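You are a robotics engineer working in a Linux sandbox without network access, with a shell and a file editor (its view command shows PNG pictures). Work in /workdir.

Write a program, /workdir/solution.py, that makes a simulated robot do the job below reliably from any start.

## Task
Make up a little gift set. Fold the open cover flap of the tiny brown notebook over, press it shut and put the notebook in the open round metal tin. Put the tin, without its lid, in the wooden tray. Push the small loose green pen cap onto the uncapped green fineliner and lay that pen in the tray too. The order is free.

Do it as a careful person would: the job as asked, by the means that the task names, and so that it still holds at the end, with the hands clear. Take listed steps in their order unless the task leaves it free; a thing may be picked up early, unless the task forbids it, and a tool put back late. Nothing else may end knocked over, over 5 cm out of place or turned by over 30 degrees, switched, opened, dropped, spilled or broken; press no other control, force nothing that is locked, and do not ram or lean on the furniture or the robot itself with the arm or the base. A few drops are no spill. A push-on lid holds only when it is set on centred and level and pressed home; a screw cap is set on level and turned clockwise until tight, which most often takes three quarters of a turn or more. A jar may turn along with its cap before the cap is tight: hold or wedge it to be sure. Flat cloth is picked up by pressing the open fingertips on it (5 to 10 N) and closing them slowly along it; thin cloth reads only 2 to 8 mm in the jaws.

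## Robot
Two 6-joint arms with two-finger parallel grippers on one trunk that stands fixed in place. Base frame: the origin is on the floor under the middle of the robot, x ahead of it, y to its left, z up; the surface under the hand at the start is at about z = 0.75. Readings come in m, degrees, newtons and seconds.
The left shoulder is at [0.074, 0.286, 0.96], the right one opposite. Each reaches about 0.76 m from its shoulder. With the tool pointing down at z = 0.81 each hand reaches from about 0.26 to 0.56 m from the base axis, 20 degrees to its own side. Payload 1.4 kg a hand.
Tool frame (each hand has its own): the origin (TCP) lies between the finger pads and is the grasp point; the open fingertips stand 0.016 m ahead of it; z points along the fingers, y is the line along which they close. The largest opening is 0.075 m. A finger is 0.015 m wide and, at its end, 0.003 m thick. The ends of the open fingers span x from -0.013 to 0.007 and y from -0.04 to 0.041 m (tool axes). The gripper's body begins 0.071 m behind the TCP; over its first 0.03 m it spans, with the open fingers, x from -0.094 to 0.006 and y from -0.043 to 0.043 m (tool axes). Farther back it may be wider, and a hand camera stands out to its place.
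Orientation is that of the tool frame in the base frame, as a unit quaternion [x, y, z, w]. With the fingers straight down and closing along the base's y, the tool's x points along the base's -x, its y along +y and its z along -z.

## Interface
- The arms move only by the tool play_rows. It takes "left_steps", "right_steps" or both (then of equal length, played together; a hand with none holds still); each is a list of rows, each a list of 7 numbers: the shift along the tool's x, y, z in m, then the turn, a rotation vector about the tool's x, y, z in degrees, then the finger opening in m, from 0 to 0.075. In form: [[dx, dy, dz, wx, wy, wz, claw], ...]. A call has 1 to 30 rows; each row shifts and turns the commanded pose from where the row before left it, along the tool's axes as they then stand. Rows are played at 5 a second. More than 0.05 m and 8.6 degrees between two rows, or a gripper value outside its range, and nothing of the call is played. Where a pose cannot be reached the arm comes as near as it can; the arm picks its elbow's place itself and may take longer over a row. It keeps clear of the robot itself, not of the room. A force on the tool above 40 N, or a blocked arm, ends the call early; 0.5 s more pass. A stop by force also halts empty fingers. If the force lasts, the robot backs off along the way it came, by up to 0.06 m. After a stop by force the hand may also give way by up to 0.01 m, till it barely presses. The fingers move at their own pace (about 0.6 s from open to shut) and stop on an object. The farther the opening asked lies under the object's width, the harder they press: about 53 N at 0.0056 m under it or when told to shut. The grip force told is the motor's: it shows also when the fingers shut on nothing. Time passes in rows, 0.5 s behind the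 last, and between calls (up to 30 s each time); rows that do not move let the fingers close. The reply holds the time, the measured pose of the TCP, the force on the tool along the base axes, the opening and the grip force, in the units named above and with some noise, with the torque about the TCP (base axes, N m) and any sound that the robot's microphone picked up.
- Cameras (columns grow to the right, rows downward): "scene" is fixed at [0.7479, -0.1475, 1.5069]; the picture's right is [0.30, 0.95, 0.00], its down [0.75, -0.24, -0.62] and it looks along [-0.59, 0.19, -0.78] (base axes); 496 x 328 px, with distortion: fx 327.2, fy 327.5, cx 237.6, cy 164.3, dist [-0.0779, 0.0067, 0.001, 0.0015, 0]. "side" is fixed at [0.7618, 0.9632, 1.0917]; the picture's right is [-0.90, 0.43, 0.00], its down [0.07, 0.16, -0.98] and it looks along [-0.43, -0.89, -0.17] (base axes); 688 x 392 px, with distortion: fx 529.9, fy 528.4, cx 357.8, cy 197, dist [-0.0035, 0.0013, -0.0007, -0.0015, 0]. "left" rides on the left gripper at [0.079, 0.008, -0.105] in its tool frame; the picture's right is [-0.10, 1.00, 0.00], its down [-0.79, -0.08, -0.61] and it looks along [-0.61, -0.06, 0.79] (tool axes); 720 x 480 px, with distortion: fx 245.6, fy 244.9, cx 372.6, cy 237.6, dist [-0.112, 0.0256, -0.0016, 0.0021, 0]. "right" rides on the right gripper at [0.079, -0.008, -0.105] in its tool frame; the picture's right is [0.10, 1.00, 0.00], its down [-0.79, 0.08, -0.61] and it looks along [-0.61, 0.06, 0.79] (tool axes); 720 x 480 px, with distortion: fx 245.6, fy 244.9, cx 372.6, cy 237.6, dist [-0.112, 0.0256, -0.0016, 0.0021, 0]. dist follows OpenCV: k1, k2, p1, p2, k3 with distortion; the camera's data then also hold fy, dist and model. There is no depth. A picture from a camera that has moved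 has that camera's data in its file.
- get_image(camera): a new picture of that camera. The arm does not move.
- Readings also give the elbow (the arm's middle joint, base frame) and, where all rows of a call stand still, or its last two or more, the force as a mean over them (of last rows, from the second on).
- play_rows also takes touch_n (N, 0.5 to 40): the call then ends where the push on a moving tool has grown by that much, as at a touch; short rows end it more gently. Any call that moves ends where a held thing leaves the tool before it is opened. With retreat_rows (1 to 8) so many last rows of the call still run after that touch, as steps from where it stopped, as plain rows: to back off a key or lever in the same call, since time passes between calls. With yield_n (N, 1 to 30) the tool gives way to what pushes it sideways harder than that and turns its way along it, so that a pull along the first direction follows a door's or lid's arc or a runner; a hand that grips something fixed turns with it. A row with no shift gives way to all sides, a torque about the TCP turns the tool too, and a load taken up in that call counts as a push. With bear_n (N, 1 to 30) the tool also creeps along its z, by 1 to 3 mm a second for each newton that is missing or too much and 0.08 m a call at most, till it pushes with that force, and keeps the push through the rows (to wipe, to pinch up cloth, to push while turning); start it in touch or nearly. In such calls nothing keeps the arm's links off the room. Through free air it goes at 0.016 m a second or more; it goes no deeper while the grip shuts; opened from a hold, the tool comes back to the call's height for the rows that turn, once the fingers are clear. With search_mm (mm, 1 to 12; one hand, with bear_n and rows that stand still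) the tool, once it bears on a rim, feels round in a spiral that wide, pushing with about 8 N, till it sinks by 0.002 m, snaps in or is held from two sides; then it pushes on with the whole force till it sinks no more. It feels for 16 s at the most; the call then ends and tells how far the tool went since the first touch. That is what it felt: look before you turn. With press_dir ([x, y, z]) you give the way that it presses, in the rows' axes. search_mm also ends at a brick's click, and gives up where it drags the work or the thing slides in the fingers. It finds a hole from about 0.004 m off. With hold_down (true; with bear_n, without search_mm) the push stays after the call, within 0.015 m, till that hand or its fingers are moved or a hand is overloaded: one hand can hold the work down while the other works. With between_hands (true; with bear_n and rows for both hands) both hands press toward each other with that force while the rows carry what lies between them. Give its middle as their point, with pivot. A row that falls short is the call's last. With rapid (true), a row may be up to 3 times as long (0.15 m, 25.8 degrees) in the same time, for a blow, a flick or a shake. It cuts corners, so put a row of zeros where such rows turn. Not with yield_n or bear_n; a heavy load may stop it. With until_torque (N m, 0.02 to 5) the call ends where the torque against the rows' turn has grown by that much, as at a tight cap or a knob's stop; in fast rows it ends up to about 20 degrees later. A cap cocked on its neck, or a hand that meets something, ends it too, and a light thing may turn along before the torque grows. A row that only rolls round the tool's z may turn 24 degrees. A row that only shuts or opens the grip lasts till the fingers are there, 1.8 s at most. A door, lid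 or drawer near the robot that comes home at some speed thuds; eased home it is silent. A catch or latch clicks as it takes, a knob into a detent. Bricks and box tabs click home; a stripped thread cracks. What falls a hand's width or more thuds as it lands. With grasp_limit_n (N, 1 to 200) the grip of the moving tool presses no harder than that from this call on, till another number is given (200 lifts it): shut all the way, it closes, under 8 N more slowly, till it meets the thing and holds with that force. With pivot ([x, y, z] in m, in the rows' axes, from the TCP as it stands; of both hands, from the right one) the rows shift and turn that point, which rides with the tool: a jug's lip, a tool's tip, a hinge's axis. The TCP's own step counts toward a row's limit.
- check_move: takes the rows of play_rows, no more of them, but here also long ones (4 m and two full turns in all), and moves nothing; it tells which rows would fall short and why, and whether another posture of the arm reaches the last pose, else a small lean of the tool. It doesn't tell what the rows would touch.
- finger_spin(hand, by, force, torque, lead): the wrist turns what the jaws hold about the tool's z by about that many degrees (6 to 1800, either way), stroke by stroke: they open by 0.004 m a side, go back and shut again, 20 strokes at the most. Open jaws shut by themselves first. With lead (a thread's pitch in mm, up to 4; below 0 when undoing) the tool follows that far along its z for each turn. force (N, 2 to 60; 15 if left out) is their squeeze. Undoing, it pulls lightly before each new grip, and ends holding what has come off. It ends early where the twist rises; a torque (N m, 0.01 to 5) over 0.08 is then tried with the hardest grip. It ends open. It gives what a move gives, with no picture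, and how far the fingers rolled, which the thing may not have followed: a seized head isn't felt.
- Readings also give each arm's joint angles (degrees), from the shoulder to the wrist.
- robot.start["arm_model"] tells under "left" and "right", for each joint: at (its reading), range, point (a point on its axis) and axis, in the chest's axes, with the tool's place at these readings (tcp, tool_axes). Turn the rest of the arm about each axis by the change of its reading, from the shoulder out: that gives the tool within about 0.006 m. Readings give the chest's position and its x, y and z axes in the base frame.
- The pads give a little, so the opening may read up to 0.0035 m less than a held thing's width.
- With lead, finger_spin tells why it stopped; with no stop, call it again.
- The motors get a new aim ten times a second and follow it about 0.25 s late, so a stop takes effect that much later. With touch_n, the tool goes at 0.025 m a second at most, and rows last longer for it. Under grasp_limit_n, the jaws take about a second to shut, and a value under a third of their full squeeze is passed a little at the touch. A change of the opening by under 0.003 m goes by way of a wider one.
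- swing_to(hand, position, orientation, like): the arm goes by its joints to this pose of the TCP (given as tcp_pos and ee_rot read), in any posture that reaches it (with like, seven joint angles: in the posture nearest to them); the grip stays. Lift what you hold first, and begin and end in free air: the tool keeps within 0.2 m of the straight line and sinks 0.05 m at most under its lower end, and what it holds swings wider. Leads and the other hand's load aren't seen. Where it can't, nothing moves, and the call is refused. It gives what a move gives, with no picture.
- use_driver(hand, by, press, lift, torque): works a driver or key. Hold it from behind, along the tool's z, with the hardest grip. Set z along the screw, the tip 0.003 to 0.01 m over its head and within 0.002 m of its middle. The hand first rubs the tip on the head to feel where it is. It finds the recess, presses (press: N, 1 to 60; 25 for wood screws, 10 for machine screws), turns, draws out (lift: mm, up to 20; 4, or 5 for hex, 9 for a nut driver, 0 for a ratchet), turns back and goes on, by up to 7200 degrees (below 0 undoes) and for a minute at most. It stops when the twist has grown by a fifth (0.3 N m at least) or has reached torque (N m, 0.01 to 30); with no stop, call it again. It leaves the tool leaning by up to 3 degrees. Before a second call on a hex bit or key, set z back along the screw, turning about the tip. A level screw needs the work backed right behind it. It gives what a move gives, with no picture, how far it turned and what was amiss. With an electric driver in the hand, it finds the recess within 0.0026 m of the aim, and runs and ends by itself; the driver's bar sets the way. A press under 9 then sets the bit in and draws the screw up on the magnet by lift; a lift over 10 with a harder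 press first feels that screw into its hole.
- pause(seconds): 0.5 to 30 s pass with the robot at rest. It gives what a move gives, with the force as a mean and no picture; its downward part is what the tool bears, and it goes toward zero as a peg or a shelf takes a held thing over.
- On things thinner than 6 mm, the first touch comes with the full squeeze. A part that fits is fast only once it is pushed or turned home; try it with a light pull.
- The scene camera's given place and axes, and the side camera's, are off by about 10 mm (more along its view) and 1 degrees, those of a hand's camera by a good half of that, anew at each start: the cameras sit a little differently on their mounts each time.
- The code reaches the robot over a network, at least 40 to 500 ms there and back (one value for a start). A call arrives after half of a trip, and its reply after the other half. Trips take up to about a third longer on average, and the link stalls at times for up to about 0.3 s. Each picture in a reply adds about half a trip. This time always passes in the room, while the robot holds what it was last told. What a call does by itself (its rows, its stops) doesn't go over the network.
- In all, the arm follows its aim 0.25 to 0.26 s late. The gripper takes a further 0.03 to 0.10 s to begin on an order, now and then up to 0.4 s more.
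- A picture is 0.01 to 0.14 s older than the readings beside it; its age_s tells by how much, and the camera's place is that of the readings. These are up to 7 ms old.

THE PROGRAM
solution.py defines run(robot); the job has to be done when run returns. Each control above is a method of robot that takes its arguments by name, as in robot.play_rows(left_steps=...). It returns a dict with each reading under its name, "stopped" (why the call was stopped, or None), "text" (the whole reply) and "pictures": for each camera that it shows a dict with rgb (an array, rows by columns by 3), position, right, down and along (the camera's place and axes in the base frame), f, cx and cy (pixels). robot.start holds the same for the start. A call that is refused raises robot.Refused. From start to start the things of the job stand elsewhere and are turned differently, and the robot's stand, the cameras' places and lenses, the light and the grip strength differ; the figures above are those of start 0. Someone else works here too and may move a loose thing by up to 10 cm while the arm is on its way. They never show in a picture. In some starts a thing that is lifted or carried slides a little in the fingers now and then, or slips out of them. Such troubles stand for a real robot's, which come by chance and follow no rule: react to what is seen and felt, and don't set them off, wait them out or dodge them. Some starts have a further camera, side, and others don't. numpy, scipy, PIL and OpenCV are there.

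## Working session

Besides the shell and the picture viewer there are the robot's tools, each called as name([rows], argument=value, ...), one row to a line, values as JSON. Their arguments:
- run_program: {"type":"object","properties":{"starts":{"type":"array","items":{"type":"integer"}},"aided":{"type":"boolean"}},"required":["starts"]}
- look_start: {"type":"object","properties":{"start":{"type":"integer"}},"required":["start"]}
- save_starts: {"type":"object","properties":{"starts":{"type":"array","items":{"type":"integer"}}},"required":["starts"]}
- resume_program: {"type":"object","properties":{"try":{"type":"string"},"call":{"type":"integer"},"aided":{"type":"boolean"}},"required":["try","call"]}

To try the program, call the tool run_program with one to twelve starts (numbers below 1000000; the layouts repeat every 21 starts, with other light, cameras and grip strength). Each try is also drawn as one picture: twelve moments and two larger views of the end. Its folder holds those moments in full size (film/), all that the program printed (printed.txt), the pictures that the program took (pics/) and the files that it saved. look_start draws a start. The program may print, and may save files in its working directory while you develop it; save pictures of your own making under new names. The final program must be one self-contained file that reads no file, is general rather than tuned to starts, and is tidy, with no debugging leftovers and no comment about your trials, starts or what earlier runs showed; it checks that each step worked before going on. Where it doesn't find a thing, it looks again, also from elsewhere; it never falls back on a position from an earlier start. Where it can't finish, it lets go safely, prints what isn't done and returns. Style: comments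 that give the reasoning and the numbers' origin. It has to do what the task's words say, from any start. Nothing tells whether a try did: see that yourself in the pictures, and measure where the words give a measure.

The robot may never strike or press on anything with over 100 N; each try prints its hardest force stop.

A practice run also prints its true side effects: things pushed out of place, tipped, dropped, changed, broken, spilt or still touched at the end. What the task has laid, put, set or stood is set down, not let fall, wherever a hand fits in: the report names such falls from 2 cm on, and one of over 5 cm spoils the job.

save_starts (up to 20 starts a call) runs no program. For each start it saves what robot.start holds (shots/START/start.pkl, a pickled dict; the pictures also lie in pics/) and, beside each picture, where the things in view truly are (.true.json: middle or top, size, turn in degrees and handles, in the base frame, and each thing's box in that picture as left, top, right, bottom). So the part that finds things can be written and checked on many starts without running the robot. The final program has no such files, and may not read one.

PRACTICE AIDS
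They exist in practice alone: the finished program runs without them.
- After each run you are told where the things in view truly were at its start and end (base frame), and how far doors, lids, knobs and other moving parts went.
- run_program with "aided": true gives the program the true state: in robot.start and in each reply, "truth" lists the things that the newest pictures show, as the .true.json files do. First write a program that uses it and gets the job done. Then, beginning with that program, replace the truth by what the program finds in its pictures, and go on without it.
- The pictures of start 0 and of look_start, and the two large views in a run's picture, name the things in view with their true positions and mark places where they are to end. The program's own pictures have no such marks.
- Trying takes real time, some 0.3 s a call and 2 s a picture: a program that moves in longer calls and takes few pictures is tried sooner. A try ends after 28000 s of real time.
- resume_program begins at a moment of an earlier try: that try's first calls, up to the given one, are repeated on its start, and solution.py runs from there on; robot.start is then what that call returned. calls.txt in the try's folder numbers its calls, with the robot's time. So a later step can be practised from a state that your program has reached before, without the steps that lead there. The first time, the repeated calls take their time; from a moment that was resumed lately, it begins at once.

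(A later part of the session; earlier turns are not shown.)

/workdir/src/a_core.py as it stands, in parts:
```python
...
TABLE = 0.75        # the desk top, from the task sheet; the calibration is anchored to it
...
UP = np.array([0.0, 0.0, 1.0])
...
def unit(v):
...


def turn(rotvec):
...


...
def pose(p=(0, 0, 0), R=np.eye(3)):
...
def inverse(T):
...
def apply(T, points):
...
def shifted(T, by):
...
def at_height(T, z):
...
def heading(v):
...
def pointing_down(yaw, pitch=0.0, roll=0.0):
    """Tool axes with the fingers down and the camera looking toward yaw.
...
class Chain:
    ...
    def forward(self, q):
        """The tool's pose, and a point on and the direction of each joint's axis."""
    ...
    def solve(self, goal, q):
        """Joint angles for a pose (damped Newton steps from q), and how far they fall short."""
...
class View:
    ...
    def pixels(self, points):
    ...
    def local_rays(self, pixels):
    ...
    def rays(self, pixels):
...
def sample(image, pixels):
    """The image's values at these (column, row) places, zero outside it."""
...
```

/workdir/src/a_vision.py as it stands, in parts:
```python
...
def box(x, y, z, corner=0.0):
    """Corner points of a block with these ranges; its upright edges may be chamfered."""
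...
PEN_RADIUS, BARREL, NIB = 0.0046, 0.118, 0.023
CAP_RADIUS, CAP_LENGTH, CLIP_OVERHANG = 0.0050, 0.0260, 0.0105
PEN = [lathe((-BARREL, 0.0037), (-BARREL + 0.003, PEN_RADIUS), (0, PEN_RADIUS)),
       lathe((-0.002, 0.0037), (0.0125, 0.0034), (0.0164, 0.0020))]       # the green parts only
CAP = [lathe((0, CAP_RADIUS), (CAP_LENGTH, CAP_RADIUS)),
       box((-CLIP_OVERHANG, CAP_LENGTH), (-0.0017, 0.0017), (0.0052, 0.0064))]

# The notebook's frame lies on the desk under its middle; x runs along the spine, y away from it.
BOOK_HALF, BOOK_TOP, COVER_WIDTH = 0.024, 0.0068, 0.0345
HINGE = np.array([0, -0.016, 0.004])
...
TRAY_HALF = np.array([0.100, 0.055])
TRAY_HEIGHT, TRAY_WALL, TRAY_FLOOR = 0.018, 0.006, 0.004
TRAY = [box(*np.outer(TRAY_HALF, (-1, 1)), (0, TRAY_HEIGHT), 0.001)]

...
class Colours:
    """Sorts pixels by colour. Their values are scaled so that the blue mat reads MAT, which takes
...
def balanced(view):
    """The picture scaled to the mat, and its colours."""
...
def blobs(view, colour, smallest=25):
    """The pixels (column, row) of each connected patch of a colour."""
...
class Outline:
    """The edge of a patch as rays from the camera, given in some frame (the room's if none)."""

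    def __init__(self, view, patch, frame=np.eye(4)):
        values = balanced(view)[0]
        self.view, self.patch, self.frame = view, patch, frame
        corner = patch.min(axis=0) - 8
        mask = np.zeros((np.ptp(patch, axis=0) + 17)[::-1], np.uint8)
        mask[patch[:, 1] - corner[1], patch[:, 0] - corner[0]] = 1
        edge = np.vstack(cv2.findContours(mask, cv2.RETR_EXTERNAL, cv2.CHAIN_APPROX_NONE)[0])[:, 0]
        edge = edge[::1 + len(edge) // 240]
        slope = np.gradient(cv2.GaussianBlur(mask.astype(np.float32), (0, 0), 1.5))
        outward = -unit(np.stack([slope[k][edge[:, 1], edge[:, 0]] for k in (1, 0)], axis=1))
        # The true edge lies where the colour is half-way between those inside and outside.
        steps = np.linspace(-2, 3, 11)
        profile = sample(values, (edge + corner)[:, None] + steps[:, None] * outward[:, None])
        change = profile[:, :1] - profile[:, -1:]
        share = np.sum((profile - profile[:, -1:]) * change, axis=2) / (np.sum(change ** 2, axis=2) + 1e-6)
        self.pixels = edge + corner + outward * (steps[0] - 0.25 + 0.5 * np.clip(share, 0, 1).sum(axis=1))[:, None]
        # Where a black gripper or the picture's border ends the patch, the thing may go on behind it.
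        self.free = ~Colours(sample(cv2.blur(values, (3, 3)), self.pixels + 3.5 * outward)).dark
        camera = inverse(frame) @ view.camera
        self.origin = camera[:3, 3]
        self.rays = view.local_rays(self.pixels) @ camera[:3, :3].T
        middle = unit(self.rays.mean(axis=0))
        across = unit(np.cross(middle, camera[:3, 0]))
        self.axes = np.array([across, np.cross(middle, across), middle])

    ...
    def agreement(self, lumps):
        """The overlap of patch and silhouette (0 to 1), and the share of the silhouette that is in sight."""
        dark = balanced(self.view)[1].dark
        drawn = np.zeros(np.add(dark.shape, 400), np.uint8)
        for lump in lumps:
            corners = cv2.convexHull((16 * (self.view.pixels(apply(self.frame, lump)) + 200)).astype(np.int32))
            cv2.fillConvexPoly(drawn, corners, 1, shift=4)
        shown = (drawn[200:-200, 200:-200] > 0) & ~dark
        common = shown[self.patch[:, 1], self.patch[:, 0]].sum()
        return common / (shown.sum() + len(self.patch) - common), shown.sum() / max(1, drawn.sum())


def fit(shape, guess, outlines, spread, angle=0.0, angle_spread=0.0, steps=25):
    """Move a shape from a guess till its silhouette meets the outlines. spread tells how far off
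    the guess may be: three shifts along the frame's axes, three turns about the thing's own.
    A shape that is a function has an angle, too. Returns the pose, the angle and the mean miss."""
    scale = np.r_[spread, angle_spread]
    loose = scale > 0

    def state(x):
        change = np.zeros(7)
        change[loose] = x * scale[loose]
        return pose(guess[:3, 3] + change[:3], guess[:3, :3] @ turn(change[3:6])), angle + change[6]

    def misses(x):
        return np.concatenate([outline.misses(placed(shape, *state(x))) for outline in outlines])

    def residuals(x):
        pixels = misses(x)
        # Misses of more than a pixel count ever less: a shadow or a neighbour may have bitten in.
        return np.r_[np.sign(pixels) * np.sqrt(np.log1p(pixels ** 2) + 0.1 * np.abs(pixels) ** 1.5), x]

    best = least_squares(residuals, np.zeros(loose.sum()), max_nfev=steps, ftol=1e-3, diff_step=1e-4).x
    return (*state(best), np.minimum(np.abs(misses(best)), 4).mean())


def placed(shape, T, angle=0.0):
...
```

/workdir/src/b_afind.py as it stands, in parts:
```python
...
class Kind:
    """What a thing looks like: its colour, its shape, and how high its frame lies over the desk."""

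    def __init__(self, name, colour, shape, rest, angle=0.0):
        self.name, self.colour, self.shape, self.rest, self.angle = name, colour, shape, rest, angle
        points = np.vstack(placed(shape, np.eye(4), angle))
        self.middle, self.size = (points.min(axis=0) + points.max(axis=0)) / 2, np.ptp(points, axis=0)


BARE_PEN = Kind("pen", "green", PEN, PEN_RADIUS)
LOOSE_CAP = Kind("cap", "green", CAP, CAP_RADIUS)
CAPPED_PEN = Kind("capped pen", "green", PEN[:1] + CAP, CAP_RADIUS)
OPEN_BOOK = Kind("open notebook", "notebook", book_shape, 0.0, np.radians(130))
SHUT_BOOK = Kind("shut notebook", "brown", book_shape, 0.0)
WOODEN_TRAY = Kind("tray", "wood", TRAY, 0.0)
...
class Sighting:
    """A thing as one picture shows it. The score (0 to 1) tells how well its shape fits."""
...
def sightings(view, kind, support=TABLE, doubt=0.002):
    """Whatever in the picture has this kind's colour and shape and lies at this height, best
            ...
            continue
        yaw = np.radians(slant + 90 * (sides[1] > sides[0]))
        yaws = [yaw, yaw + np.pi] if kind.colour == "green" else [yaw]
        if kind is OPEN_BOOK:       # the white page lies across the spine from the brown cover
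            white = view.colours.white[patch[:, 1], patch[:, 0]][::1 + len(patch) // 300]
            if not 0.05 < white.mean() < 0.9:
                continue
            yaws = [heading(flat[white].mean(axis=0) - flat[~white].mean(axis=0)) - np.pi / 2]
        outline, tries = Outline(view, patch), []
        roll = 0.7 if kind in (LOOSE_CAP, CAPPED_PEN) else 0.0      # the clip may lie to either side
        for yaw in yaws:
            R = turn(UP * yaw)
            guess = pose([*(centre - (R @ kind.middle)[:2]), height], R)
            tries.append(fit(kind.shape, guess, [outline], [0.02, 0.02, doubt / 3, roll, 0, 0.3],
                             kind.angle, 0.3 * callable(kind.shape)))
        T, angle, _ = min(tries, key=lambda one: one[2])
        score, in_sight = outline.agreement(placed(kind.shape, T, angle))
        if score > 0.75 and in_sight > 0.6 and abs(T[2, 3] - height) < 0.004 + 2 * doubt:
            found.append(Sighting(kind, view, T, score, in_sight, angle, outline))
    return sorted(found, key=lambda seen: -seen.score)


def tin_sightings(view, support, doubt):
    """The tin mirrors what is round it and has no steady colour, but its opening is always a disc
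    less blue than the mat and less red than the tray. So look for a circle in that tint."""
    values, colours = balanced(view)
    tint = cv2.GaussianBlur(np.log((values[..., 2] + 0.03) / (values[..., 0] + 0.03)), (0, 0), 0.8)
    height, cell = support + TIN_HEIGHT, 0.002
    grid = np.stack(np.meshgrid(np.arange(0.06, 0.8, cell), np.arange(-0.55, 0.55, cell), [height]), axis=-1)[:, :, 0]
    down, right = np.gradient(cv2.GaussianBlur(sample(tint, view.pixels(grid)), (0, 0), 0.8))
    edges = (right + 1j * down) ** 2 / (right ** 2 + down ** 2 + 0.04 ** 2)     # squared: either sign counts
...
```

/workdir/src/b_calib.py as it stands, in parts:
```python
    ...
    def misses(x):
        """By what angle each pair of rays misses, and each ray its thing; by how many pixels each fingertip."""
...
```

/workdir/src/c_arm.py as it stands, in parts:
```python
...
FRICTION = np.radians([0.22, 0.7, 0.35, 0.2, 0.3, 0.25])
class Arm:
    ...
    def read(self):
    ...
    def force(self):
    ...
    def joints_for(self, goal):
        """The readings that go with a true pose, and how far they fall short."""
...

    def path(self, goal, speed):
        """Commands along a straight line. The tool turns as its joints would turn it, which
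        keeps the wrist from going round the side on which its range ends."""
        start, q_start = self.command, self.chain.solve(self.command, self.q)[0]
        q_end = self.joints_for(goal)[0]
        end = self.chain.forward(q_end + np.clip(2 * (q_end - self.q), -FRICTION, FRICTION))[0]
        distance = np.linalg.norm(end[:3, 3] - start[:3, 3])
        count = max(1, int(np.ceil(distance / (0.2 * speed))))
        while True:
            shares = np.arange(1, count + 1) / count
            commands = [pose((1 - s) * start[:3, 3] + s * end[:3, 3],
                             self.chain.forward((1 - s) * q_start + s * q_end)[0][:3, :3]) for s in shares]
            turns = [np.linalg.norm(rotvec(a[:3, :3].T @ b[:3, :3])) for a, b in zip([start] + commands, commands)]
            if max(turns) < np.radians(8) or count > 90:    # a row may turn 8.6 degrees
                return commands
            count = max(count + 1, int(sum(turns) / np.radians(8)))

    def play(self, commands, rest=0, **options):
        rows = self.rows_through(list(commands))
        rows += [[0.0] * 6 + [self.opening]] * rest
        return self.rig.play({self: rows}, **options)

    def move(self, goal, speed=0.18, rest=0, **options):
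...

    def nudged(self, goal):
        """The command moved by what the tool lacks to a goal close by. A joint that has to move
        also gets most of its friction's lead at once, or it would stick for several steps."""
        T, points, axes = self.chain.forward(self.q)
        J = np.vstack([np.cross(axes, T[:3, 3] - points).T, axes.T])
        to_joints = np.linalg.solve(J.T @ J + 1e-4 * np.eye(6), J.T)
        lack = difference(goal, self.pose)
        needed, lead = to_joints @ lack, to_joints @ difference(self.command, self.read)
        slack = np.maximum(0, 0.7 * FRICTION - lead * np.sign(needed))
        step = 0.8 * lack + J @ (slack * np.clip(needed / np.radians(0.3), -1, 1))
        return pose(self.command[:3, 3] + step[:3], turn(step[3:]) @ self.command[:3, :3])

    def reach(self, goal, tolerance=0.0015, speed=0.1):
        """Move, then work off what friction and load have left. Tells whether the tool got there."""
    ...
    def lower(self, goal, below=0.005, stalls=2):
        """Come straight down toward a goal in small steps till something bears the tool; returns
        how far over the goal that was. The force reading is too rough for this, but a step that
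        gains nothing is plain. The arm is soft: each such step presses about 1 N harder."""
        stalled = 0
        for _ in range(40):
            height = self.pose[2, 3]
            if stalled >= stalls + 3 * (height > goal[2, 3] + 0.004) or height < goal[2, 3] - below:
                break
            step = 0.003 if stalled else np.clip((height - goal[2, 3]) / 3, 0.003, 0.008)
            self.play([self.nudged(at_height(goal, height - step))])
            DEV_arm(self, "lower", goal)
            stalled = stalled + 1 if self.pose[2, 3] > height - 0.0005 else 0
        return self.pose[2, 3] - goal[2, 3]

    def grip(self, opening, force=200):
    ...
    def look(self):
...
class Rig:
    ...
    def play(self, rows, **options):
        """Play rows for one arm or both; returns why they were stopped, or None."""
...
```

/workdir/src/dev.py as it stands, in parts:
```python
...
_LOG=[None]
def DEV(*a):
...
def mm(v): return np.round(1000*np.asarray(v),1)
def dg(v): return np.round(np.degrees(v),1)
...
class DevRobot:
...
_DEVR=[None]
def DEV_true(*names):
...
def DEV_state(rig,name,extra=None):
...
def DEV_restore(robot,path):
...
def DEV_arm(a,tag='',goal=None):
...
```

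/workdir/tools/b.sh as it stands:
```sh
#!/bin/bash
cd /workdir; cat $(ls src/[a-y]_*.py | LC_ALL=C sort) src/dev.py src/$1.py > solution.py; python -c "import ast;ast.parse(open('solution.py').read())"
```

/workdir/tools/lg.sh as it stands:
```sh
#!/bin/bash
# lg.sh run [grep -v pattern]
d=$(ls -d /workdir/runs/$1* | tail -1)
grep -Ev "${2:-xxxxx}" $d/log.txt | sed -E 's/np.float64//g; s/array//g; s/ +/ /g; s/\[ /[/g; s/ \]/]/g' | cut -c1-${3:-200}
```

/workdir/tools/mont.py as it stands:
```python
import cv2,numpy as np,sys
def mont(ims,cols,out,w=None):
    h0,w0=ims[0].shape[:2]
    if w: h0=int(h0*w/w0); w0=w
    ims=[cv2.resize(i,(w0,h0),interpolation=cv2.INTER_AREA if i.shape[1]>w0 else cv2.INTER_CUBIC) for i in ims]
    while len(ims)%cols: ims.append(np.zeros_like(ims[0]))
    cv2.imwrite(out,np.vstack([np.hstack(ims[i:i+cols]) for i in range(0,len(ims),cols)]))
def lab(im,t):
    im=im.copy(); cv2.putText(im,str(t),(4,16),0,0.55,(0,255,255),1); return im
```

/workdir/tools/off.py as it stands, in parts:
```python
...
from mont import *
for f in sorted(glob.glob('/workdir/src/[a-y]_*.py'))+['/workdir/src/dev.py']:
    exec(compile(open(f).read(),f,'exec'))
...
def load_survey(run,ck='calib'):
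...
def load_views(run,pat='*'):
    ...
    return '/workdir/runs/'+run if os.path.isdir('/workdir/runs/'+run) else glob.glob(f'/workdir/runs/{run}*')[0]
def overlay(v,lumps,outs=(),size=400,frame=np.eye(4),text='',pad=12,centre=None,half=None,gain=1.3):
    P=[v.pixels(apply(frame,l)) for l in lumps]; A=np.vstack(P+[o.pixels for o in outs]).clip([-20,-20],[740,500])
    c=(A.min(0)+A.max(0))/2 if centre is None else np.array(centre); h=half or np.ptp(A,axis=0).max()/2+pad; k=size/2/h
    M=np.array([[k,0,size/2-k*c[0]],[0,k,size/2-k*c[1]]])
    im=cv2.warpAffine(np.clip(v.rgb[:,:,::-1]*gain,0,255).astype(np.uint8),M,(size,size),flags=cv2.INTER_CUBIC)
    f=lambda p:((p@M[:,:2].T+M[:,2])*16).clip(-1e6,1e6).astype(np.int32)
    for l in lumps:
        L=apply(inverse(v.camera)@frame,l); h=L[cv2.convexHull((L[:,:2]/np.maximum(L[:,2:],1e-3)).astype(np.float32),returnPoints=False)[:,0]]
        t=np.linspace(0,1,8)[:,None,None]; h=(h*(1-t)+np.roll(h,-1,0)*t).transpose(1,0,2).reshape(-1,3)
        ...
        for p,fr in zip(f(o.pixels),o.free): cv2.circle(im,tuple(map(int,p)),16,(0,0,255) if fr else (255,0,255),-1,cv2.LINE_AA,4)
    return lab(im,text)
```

```bash
cd /workdir && tools/lg.sh 012; python tools/vw.py 012 0 999 160 30 500 260
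```

```text
short 1.67935110971356e-05 [56. 72.2 39.5 67. 89. 53.9]
pen [284.6 123.8 755.6] [0. 0. -0.] 0.921090387374462
short 1.70814672715002e-05 [55.8 72.4 39.3 67.1 89. 53.5]
pen [283.8 123.7 756.1] [0. 0. 0.] 0.9516500383729855
[49 65.7] lower right p [323.5 122. 763.6] err [-0.3 -0.4 13.6] [0.1 0.1 -0.2] lag [-0.7 2.3 4.5] F [-8.3 -9.7 0.3] w 30.6 0.0
[50 66.5] lower right p [324.9 123.6 758.9] err [1.1 1.2 8.9] [0.3 -0.1 0.3] lag [0.3 2.6 3.5] F [-3.6 -4.8 1.7] w 30.6 0.1
[51 67.3] lower right p [325.3 122.5 756.4] err [1.6 0.1 6.4] [0.2 -0.3 -0.2] lag [0.7 2.1 3.5] F [2.3 3.9 0.3] w 30.6 0.1
[52 68.1] lower right p [324.2 121.4 755.4] err [0.4 -1. 5.4] [-0.3 0.2 -0.1] lag [1.7 0.5 4.8] F [-7.1 -10.4 0.6] w 30.6 0.1
[53 68.9] lower right p [325.4 122.3 755.6] err [1.7 -0.1 5.6] [-0. -0.1 -0.1] lag [0.7 -0.5 2.1] F [1.8 2.3 0.8] w 30.6 0.1
[54 69.7] lower right p [324.9 122.9 755.9] err [1.2 0.5 5.9] [0.3 -0.1 -0.2] lag [1.8 -0.3 4.6] F [7.1 11.1 0.3] w 30.6 0.0
[55 70.5] lower right p [325. 122.9 755.6] err [1.3 0.5 5.6] [0.4 -0.2 -0.2] lag [2.4 -0.2 8.3] F [5.9 9.2 3.1] w 30.6 0.2
[56 71.3] lower right p [324.5 122.6 754.8] err [0.8 0.2 4.8] [0.3 -0.1 0.1] lag [4.2 1.7 9.7] F [-5.7 -8.7 1.8] w 30.6 0.0
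[57 72.1] lower right p [324.3 122.7 754.9] err [0.6 0.3 4.9] [-0.3 0. -0.] lag [4.5 1.9 12.2] F [-2.9 -6. 3.1] w 30.6 0.0
[58 72.9] lower right p [324.4 123.3 755.8] err [0.6 0.9 5.8] [0.4 -0.3 -0.] lag [2.6 -1.4 4.] F [6.7 7.4 2.9] w 30.7 0.3
[59 73.7] lower right p [324. 123.2 755.7] err [0.2 0.8 5.7] [0.4 -0.2 -0.] lag [3.2 0.2 5.5] F [2.8 2.4 1.5] w 30.6 0.1
[60 74.5] lower right p [324.1 123.1 755.5] err [0.4 0.6 5.5] [-0. 0. -0.] lag [3.3 0.8 7.7] F [-0.1 -0.8 1.8] w 30.6 0.0
[61 75.5] lower right p [324.6 123.7 756.] err [0.9 1.3 6.] [0.4 -0.3 0.1] lag [2.2 -0.7 2.5] F [7.9 8.1 0.5] w 30.7 0.7
[62 77.9] gripped right p [323.3 123.6 755.7] lag [0.9 -0.8 2.2] F [-0.6 -1.6 0.6] w 8.5 37.7
H [39.5 -1.1 -0.6]
 TRUE fineliner pen {'centre': [0.321, 0.133, 0.797], 'yaw': -90.0, 'tilt': 90, 'foot_top_z': [0.793, 0.802]}
 TRUE pen cap {'centre': [0.391, 0.191, 0.756], 'yaw': -45.0, 'tilt': 90, 'foot_top_z': [0.748, 0.764]}
short 6.441225596441667e-06 [25. 34.4 113.6 37.6 90.8 -108.6]
[68 87.5] nudge left p [398.4 176.5 799.3] err [-1.8 2. -0.7] [-0.1 -0. 0.1] lag [-0.8 2.2 1.6] F [-4.1 2.4 0.8] w 29.8 0.0
cap [411.9 185.7 755.1] [0. -0. 0.] 0.8984848484848484
short 6.5053155787611436e-06 [25.1 34.3 113.9 37.5 90.8 -109.1]
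cap [412.2 185.9 755.4] [-1.9 0.1 0.] 0.9051094890510949
[72 89.9] lower left p [398.4 174.9 761.] err [-1.5 0.6 11.] [-0.2 0.1 0.2] lag [-3.5 1.9 0.9] F [-3.4 3.1 1.4] w 29.8 0.1
[73 90.7] lower left p [400.9 174. 759.2] err [1. -0.2 9.2] [-0. -0.3 0.1] lag [-2. 1.7 2.] F [-2.8 2.2 2.5] w 29.8 0.1
[74 91.5] lower left p [401.5 172.7 757.2] err [1.6 -1.5 7.2] [-0.4 -0.3 0.1] lag [0.4 -0. 2.8] F [-4.9 2.3 1.6] w 29.8 0.0
[75 92.3] lower left p [400.5 173.3 754.7] err [0.6 -0.9 4.7] [-0. -0.1 -0.1] lag [2.2 -1.4 3.8] F [-0.3 0.4 1.1] w 29.8 0.1
[76 93.1] lower left p [399.5 173.8 752.7] err [-0.4 -0.4 2.7] [0. -0.1 -0.1] lag [2.2 -1.5 4.4] F [-0.4 -1.2 2.] w 29.8 0.0
[77 93.9] lower left p [399.6 173.9 751.3] err [-0.3 -0.3 1.3] [0. -0.1 -0.1] lag [1.7 -1.8 5.4] F [-0.7 0.1 2.8] w 29.8 0.1
[78 94.7] lower left p [399.4 173.4 751.4] err [-0.5 -0.8 1.4] [0. -0.1 -0.1] lag [1.4 -1.7 7.7] F [-0.5 -0.1 4.6] w 29.8 0.5
[79 95.5] lower left p [399.5 173.4 751.3] err [-0.4 -0.8 1.3] [-0.1 -0.1 0.] lag [1.1 -2.1 10.] F [-2.5 -0.3 6.8] w 29.9 0.3
[80 98.1] gripped left p [399.9 173.4 751.1] lag [1.5 -2.1 9.8] F [-3.1 0. 6.4] w 9.6 32.8
H [17.6 -0.6 -4.3]
 TRUE fineliner pen {'centre': [0.45, -0.031, 0.793], 'yaw': -48.0, 'tilt': 91, 'foot_top_z': [0.785, 0.801]}
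 TRUE pen cap {'centre': [0.39, 0.192, 0.796], 'yaw': -43.0, 'tilt': 91, 'foot_top_z': [0.788, 0.804]}
 call 86 play_rows t 105.0 {'right hand out of reach, approached as far as the arm can': "row 1 (row 1: the arm can't take that pose from this posture; short by 0.024 m and 2.0 degrees)"}
[86 105.0] nudge right p [404.7 61.1 794.6] err [-24.5 -16.4 3.6] [0.7 -1.9 -1.3] lag [-19. -12.1 4.8] F [-5.5 -3.8 0.3] w 8.5 37.8
 call 87 play_rows t 105.8 {'right hand out of reach, approached as far as the arm can': "row 1 (row 1: the arm can't take that pose from this posture; short by 0.025 m and 2.0 degrees)"}
[87 105.8] nudge right p [405.3 61.9 795.8] err [-23.8 -15.6 4.8] [0.9 -2. -1.4] lag [-37.9 -24.4 8.9] F [-4.8 -3.4 1.8] w 8.5 37.8
 call 88 play_rows t 106.6 {'right hand out of reach, approached as far as the arm can': "row 1 (row 1: the arm can't take that pose from this posture; short by 0.024 m and 2.0 degrees)"}
[88 106.6] nudge right p [405.4 61.9 795.8] err [-23.8 -15.6 4.8] [0.9 -2. -1.4] lag [-57. -36.9 12.8] F [-3.8 -4. 0.6] w 8.5 38.1
 call 89 play_rows t 107.4 {'right hand out of reach, approached as far as the arm can': "row 1 (row 1: the arm can't take that pose from this posture; short by 0.022 m and 2.0 degrees)"}
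[89 107.4] nudge right p [405.4 62. 795.8] err [-23.8 -15.5 4.8] [0.9 -2. -1.4] lag [-76. -49.3 16.7] F [-5. -3.2 1.3] w 8.5 37.5
 call 90 play_rows t 108.2 {'right hand out of reach, approached as far as the arm can': "row 1 (row 1: the arm can't take that pose from this posture; short by 0.024 m and 2.0 degrees)"}
[90 108.2] nudge right p [405.4 62. 795.9] err [-23.8 -15.5 4.9] [0.9 -2. -1.4] lag [-95.1 -61.7 20.6] F [-3.8 -3.4 0.7] w 8.5 37.2
 call 91 play_rows t 109.0 {'right hand out of reach, approached as far as the arm can': "row 1 (row 1: the arm can't take that pose from this posture; short by 0.023 m and 2.0 degrees)"}
[91 109.0] nudge right p [405.5 62. 795.9] err [-23.7 -15.5 4.9] [0.9 -2. -1.4] lag [-114. -74.1 24.6] F [-3.6 -4. 0.8] w 8.5 37.7
 call 92 play_rows t 109.8 {'right hand out of reach, approached as far as the arm can': "row 1 (row 1: the arm can't take that pose from this posture; short by 0.024 m and 2.0 degrees)"}
[92 109.8] nudge right p [405.5 62. 795.9] err [-23.7 -15.5 4.9] [0.9 -2. -1.4] lag [-132.9 -86.4 28.5] F [-4.4 -3.9 -0.5] w 8.5 37.7
 call 93 play_rows t 110.6 {'right hand out of reach, approached as far as the arm can': "row 1 (row 1: the arm can't take that pose from this posture; short by 0.023 m and 2.0 degrees)"}
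[93 110.6] nudge right p [405.5 62.1 795.9] err [-23.7 -15.4 4.9] [0.9 -2. -1.4] lag [-151.9 -98.7 32.4] F [-4.4 -3.5 0.9] w 8.5 37.5
[95 112.6] nudge left p [356.5 16.2 788.3] err [-1.5 4.7 -2.3] [0.7 0.5 0.6] lag [-4.2 9.8 0.6] F [-5.8 7. 3.] w 9.6 31.8
[96 113.4] nudge left p [356.3 15.4 788.3] err [-1.6 4. -2.4] [0.7 0.5 0.5] lag [-6.5 14. -4.3] F [-3.6 4.9 1.7] w 9.6 32.5
[97 114.2] nudge left p [356.2 14.8 788.6] err [-1.8 3.3 -2.] [0.7 0.3 0.1] lag [-9. 17.7 -9.3] F [-2.5 3.2 -1.3] w 9.6 32.8
[98 115.2] nudge left p [355.8 13.8 789.1] err [-2.2 2.4 -1.6] [0.8 0.5 0.1] lag [-11. 19.8 -11.2] F [1. 1.5 -1.5] w 9.6 32.9
[99 116.0] nudge left p [355.6 13.5 789.] err [-2.3 2. -1.7] [0.6 0.6 0.] lag [-10.7 18.8 -10.8] F [1.9 -1.3 -0.6] w 9.6 32.6
[100 116.8] nudge left p [355.3 12.7 788.8] err [-2.6 1.2 -1.9] [0.4 0.4 -0.] lag [-11.8 18.8 -11.9] F [-0.1 0.5 -1.1] w 9.6 32.5
[101 117.5] nudge left p [356.6 12.7 788.8] err [-1.3 1.3 -1.9] [-0.1 0.3 -0.] lag [-13.2 19.1 -13.6] F [-0.3 -0.8 -1.7] w 9.6 32.4
[102 118.3] nudge left p [357.3 13.7 789.1] err [-0.7 2.3 -1.6] [0.5 0.2 -0.2] lag [-7.8 8.4 -9.4] F [-1.5 3.3 -2.2] w 9.6 32.1
[103 118.3] left p [357.3 13.7 789.1] lag [-7.8 8.4 -9.4] F [-1.5 3.3 -2.2] w 9.6 32.1
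[48.2 23.9 130.1 1.9 90.9 -89.2]
[104 118.3] right p [410.8 56.5 792.6] lag [-144.5 -105.9 29.] F [-1.1 -3.1 0.] w 8.5 37.8
[37.8 80.5 17.5 79.7 60.9 -6.]
 TRUE fineliner pen {'centre': [0.408, 0.067, 0.793], 'yaw': -47.0, 'tilt': 92, 'foot_top_z': [0.784, 0.802]}
 TRUE pen cap {'centre': [0.352, 0.033, 0.793], 'yaw': -47.0, 'tilt': 91, 'foot_top_z': [0.785, 0.8]}
CHECKPOINT station call 105 t 118.3
```

View /workdir/v/a.png

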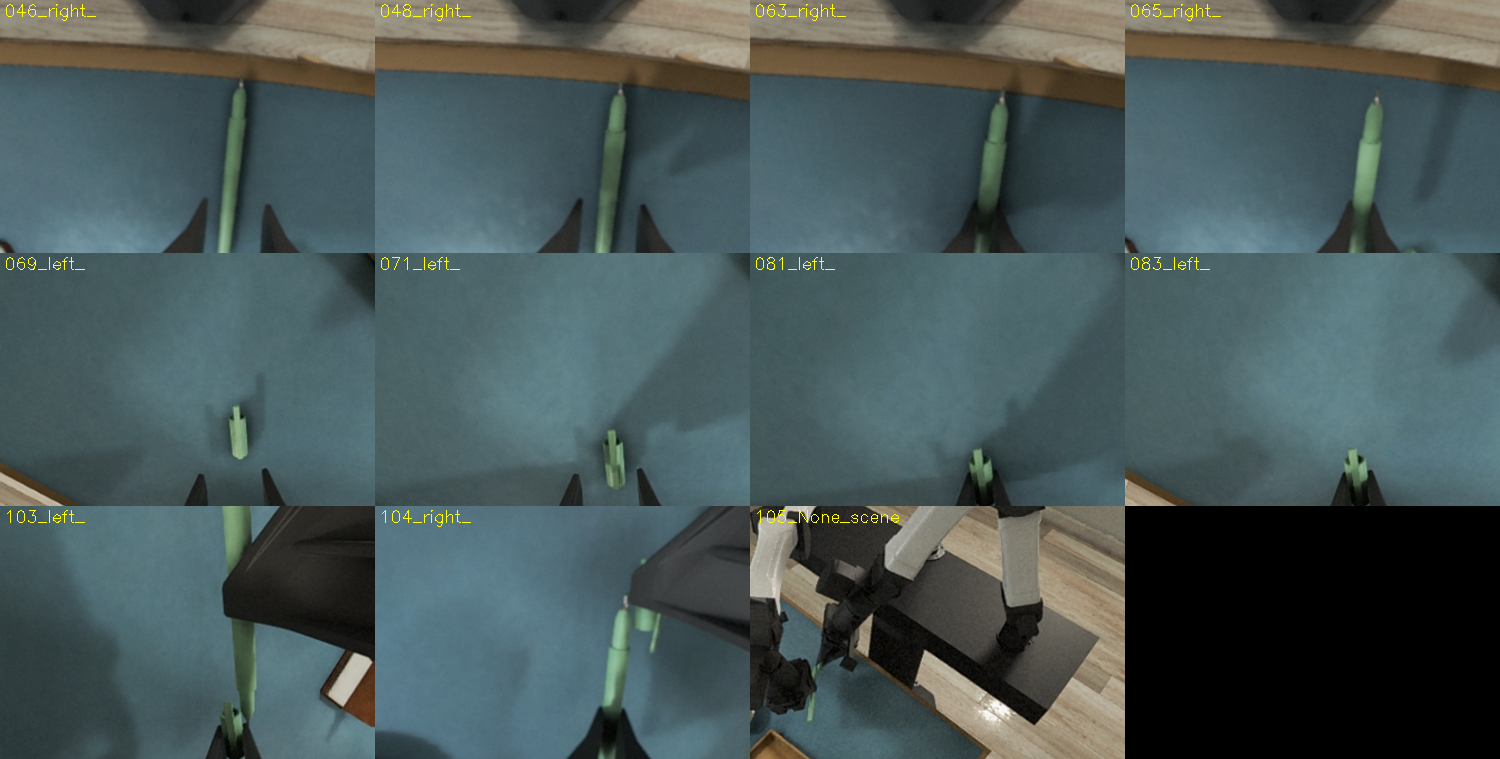

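```bash
cd /workdir && cat > /tmp/t2.py <<'E'
exec(open('/workdir/tools/off.py').read())
ims=[]
for s in (7,1,16):
    rig,V=load_survey(f'006_start{s}')
    S=sorted([x for v in V for x in sightings(v,WOODEN_TRAY,doubt=0.03)[:1] if x.in_sight>0.85 and x.score>0.94],key=lambda x:x.distance)[:6]
    def sh(p): return [apply(pose([p[0],p[1],TABLE+p[6]],turn(UP*p[2])),box((-p[3],p[3]),(-p[4],p[4]),(0,p[5]),0.001))]
    r=least_squares(lambda p:np.concatenate([x.outline.misses(sh(p)) for x in S]),[*S[0].pose[:2,3],heading(S[0].pose[:3,0]),.1,.055,.018,0],loss='cauchy',x_scale=1e-3)
    print(len(S),mm(r.x),np.median(np.abs(r.fun)))
    x=S[0]; k=0.966; c=x.view.camera[:3,3]; T=pose(c+k*(x.pose[:3,3]-c),x.pose[:3,:3]); print(mm(T[:3,3]),mm(apply(inverse(T),c)))
    u,w=np.meshgrid(np.arange(-110,110,0.2),np.arange(-60,60,0.2))
    im=sample(x.view.rgb,x.view.pixels(apply(T,np.stack([u,w,0*u+18*k],-1)*1e-3)))[:,:,::-1].copy()
    im=(255*(im/255)**0.7).astype(np.uint8)
    im[::50,::4]=255; im[::4,::50]=255; ims.append(im)
mont(ims[:2],1,'v/a.png')
for v in load_views('012_start7')[:1]+load_views('012_start7')[4:5]:
    pass
E
python /tmp/t2.py
```

```text
6 [ 574.7  148.1 1625.2   99.4   54.2   14.6    2.4] 0.3439619219696597
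[572.9 143.8 754.3] [-81.5 174.5 234.1]
6 [ 538.2   76.7 1657.9   98.2   53.6   16.3   -0.9] 0.4986982518115826
[538.3  77.  749.2] [ 13.1 158.2 202.5]
6 [ 553.6    8.7 1161.5   98.7   53.6   13.3    1.8] 0.2832453819454217
[555.3   8.7 748.9] [-16.3 177.5 201.1]
```

View /workdir/v/a.png

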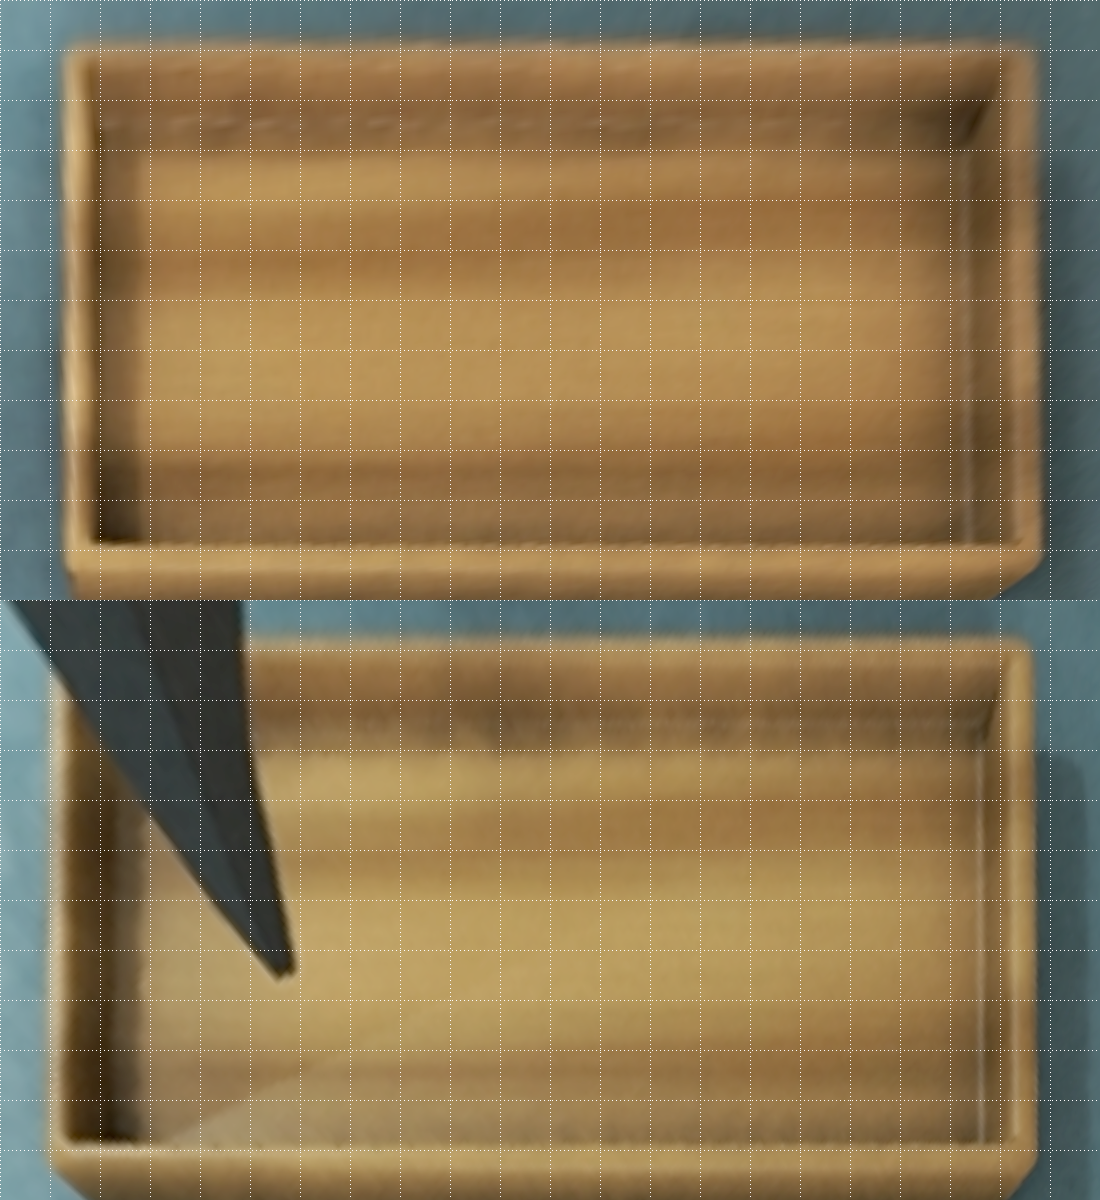

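```bash
cd /workdir && python - <<'E'
p='/workdir/src/a_vision.py'; s=open(p).read()
s=s.replace('''TRAY = [box(*np.outer(TRAY_HALF, (-1, 1)), (0, TRAY_HEIGHT), 0.001)]''','''TRAY = [np.vstack([box(*np.outer(TRAY_HALF - inset, (-1, 1)), (0.003 - inset, TRAY_HEIGHT - 0.003 + inset), 0.001)
                   for inset in (0.0003, 0.0027)])]       # its edges are rounded''')
s=s.replace('''
# The notebook's frame''','''

def capped_shape(gap):
    """The pen with its cap this far short of home."""
    return PEN + [lump + [gap, 0, 0] for lump in CAP]


# The notebook's frame''')
s=s.replace('''    def __init__(self, view, patch, frame=np.eye(4)):
        values = balanced(view)[0]
        self.view, self.patch, self.frame = view, patch, frame
''','''    def __init__(self, view, patch, colour):
        values, colours = balanced(view)
        self.view, self.patch = view, patch
        # The black grippers may hide part of any thing; the tray is also hidden by what lies in it.
        self.hidden = ~(colours.mat | colours.wood) if colour == "wood" else colours.dark
''')
s=s.replace('''"""The edge of a patch as rays from the camera, given in some frame (the room's if none)."""''','''"""The edge of a patch as rays from the camera."""''')
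s=s.replace('''        # Where a black gripper or the picture's border ends the patch, the thing may go on behind it.
        self.free = ~Colours(sample(cv2.blur(values, (3, 3)), self.pixels + 3.5 * outward)).dark
        camera = inverse(frame) @ view.camera
        self.origin = camera[:3, 3]
        self.rays = view.local_rays(self.pixels) @ camera[:3, :3].T
        middle = unit(self.rays.mean(axis=0))
        across = unit(np.cross(middle, camera[:3, 0]))
''','''        # Where the picture's border or something in front ends the patch, the thing may go on behind it.
        self.free = sample((~self.hidden).astype(np.float32), self.pixels + 3.5 * outward) > 0.5
        self.origin, self.rays = view.camera[:3, 3], view.rays(self.pixels)
        middle = unit(self.rays.mean(axis=0))
        across = unit(np.cross(middle, view.camera[:3, 0]))
''')
i=s.index("        dark = balanced(self.view)[1].dark"); j=s.index("def fit(")
s=s[:i]+'''        drawn, area = silhouette(self.view, lumps)
        shown = drawn & ~self.hidden
        common = shown[self.patch[:, 1], self.patch[:, 0]].sum()
        return common / (shown.sum() + len(self.patch) - common), shown.sum() / max(1, area)


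def silhouette(view, lumps):
    """The pixels that the lumps cover, and their number with those beyond the picture's border."""
    drawn = np.zeros(np.add(view.rgb.shape[:2], 400), np.uint8)
    for lump in lumps:
        corners = cv2.convexHull((16 * (view.pixels(lump) + 200)).astype(np.int32))
        cv2.fillConvexPoly(drawn, corners, 1, shift=4)
    return drawn[200:-200, 200:-200] > 0, drawn.sum()


'''+s[j:]
open(p,'w').write(s)

p='/workdir/src/b_afind.py'; s=open(p).read()
s=s.replace('''    """What a thing looks like: its colour, its shape, and how high its frame lies over the desk."""

    def __init__(self, name, colour, shape, rest, angle=0.0):
        self.name, self.colour, self.shape, self.rest, self.angle = name, colour, shape, rest, angle
''','''    """What a thing looks like: its colour, its shape, and how high its frame lies over the desk.
    For a shape that can open, also how far it is expected to be open, and by how much that may vary."""

    def __init__(self, name, colour, shape, rest, angle=0.0, leeway=0.0):
        self.name, self.colour, self.shape, self.rest = name, colour, shape, rest
        self.angle, self.leeway = angle, leeway
''')
s=s.replace('PEN[:1] + CAP, CAP_RADIUS)','capped_shape, CAP_RADIUS, 0.0, 0.003)').replace('np.radians(130))','np.radians(130), 0.3)').replace('"brown", book_shape, 0.0)','"brown", book_shape, 0.0, 0.0, 0.05)')
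s=s.replace("0.3 * callable(kind.shape)","kind.leeway").replace("Outline(view, patch), []","Outline(view, patch, kind.colour), []")
s=s.replace('''def tin_sightings(''','''def track(view, kind, guess, spread):
    """A thing that is about where it is expected, though fingers may cut it in two; else None."""
    expected = silhouette(view, placed(kind.shape, guess, kind.angle))[0]
    expected = cv2.dilate(expected.astype(np.uint8), np.ones((21, 21)))
    patches = [patch for patch in blobs(view, kind.colour, 12) if expected[patch[:, 1], patch[:, 0]].mean() > 0.3]
    if not patches:
        return None
    outline = Outline(view, np.vstack(patches), kind.colour)
    T, angle, _ = fit(kind.shape, guess, [outline], spread, kind.angle, kind.leeway)
    score, in_sight = outline.agreement(placed(kind.shape, T, angle))
    DEV_fit(view, kind, T, angle, outline, score, in_sight)
    return Sighting(kind, view, T, score, in_sight, angle, outline) if score > 0.7 else None


def tin_sightings(''')
open(p,'w').write(s)

p='/workdir/src/c_arm.py'; s=open(p).read()
i=s.index("    def path("); j=s.index("    def play(self, commands")
s=s[:i]+'''    def path(self, goal, speed):
        """Commands that take the tool along a straight line, each joint led by its friction. The
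        tool turns as its joints would turn it, so the wrist never goes round the end of its range."""
        q_start, q_end = self.chain.solve(self.read, self.q)[0], self.joints_for(goal)[0]
        start, end = self.read[:3, 3], self.chain.forward(q_end)[0][:3, 3]
        sweep = np.abs(q_end - q_start)
        sweep = sweep[0] + abs(np.sum((q_end - q_start)[1:4])) + sweep[4] + sweep[5]
        count = int(max(np.linalg.norm(end - start) / (0.2 * speed), sweep / np.radians(7))) + 1    # a row: 0.2 s, 8.6 degrees
        commands, q, lead = [], q_start, 0.0
        for share in np.arange(1, count + 1) / count:
            between = (1 - share) * q_start + share * q_end
            T = pose((1 - share) * start + share * end, self.chain.forward(between)[0][:3, :3])
            q, before = self.chain.solve(T, between)[0], q
            lead = np.clip(lead + 3 * (q - before), -FRICTION, FRICTION)
            commands.append(self.chain.forward(q + lead)[0])
        return commands

'''+s[j:]
s=s.replace("def nudged(self, goal):","def nudged(self, goal, free=True):")
s=s.replace("step = 0.8 * lack + J @ (slack","step = 0.8 * lack + free * J @ (slack")
s=s.replace("self.nudged(at_height(goal, height - step))","self.nudged(at_height(goal, height - step), not stalled)")
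s=s.replace("height > goal[2, 3] + 0.004","height > goal[2, 3] + 0.006")
open(p,'w').write(s)

p='/workdir/src/dev.py'; s=open(p).read()
o=open('/workdir/tools/off.py').read(); k=o.index("def overlay")
s+=o[k:].replace("return lab(im,text)","cv2.putText(im,str(text),(4,16),0,0.5,(0,255,255),1); return im")+'''
def DEV_fit(view,kind,T,angle,outline,score,in_sight):
    if _DEVR[0] is None or _LOG[0] is None: return
    n=_DEVR[0].n
    DEV(f'   fit[{n}]',view.side,kind.name,mm(T[:3,3]),'yaw',dg(heading(T[:3,0])),'tilt',dg(np.arcsin(T[2,:2])),'par',round(angle*(1000 if 'pen' in kind.name else 57.3),1),'sc',round(score,2),round(in_sight,2))
    os.makedirs('fits',exist_ok=True)
    cv2.imwrite(f'fits/{n:04d}_{view.side}_{kind.name.replace(" ","_")}.jpg',overlay(view,placed(kind.shape,T,angle),[outline] if outline else [],pad=25,text=f'{n} {view.side} {kind.name} {score:.2f}'))
'''
open(p,'w').write(s); open('/workdir/tools/off.py','w').write(o[:k].replace("sorted(glob.glob('/workdir/src/[a-y]_*.py'))","sorted(glob.glob('/workdir/src/[a-y]_*.py'))"))
E
cat > tools/fv.py <<'E'
import sys,glob,os; sys.path.insert(0,'/workdir/tools')
from mont import *
# fv.py run first last [pattern]
d=sorted(glob.glob(f'/workdir/runs/{sys.argv[1]}*'))[0] if not os.path.isdir('/workdir/runs/'+sys.argv[1]) else '/workdir/runs/'+sys.argv[1]
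F=[f for f in sorted(glob.glob(d+'/fits/*'+(sys.argv[4] if len(sys.argv)>4 else '')+'*')) if int(sys.argv[2])<=int(os.path.basename(f)[:4])<=int(sys.argv[3])]
if len(F)>20: F=[F[int(i)] for i in np.linspace(0,len(F)-1,20)]
c=min(len(F),4 if len(F)<=12 else 5)
mont([cv2.imread(f) for f in F],c,'/workdir/v/a.png',min(400,1500//c))
E
cat > src/e7.py <<'E'
def crossing(sightings,point):
    A,b=np.zeros((3,3)),np.zeros(3)
    for s in sightings:
        o=s.view.camera[:3,3]; d=unit(apply(s.pose,point)-o); M=np.eye(3)-np.outer(d,d); A+=M; b+=M@o
    return np.linalg.solve(A,b)
def run(robot):
    robot=DevRobot(robot); rig,P=DEV_restore(robot,'/workdir/runs/006_start7/ck_calib.pkl')
    H={}
    S=pose([0.37,0.0,TABLE+0.045],turn(UP*np.radians(180+40)))
    for a,kind,G,off,roll in ((rig.right,BARE_PEN,pose([-0.04,0,-PEN_RADIUS],pointing_down(np.pi)),-0.0,1),(rig.left,LOOSE_CAP,pose([0.017,0,-CAP_RADIUS],pointing_down(0)),0.04,-1)):
        T=P[kind.name]; a.opening=0.03
        def flat(T): return pose([*T[:2,3],TABLE+kind.rest],turn(UP*heading(T[:3,0])))
        for h in (0.05,0.018):
            g=flat(T)@G
            a.reach(shifted(g,UP*h),0.003,0.15); s=sightings(a.look(),kind,doubt=0.008)[0]; T=s.pose; DEV(kind.name,mm(T[:3,3]),s.score)
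        g=flat(T)@G; a.lower(g); a.grip(0,200); DEV_arm(a,'gripped'); H[a.side]=inverse(G)
        a.move(shifted(g,UP*0.04),0.05); DEV_arm(a,'lifted',shifted(g,UP*0.04)); v=a.look(); DEV_true('fineliner pen','pen cap')
        s=track(v,kind,a.pose@H[a.side],[.003,.003,.003,0,.1,.02]); DEV('H',mm((inverse(a.pose)@s.pose)[:3,3]))
        goal=S@pose([off,0,0],turn([np.radians(-30*roll),0,0]))@G
        if a is rig.right: a.move(shifted(goal,[0.03,-0.06,0]),0.1); goalr=goal
        else: a.move(shifted(goal,[-0.03,0.04,0]),0.1); rig.right.reach(goalr,.003); a.reach(goal,.003)
    L,R=rig.left,rig.right
    def measure():
        V=[a.look() for a in rig.arms]; DEV_true('fineliner pen','pen cap')
        for a,kind,xs in ((R,BARE_PEN,(-0.03,0.02)),(L,LOOSE_CAP,(0.0,0.025))):
            T=a.pose@H[a.side]
            seen=[track(v,kind,T,[.004,.004,.004,0.3*(a is L),.05,.05]) for v in V]
            p,q=[crossing(seen,[x,0,0]) for x in xs]; d=unit(q-p)
            N=pose(p-d*xs[0],turn(np.cross(T[:3,0],d))@T[:3,:3]); H[a.side]=inverse(a.pose)@N; DEV('H',kind.name,mm(H[a.side][:3,3]),dg(H[a.side][1:3,0]))
        rel('measured')
    def rel(tag):
        M=inverse(R.pose@H['right'])@L.pose@H['left']; DEV(robot.n,tag,mm(M[:3,3]),dg(M[1:3,0]),'FL',(L.force@S[:3,:3]).round(1),'FR',(R.force@S[:3,:3]).round(1),'lead',mm((L.command-L.read)[:3,3]@S[:3,:3]),'pen',mm(apply(inverse(S)@R.pose@H['right'],[0,0,0]))); return M
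    def goal_at(gap):
        Pn=R.pose@H['right']; C=S@pose([0,0,0],turn([np.radians(30),0,0]))
        return pose(apply(Pn,[gap,0,0]),turn(np.cross(C[:3,0],Pn[:3,0]))@C[:3,:3])@inverse(H['left'])
    for i in range(2):
        measure(); L.reach(goal_at(0.034),0.001)
    measure()
    DEV_state(rig,'station',(P,H))
    for i in range(30):
        M=rel('push')
        L.play([L.nudged(goal_at(M[0,3]-0.003),M[0,3]>0.015)])
        if i%4==3: R.look(); DEV_true('fineliner pen','pen cap')
        if (L.force@S[:3,0])>22: break
    rel('end')
    for a in rig.arms: a.look()
    DEV_state(rig,'pushed',(P,H))
E
tools/b.sh e7
```

```text
(no output)
```

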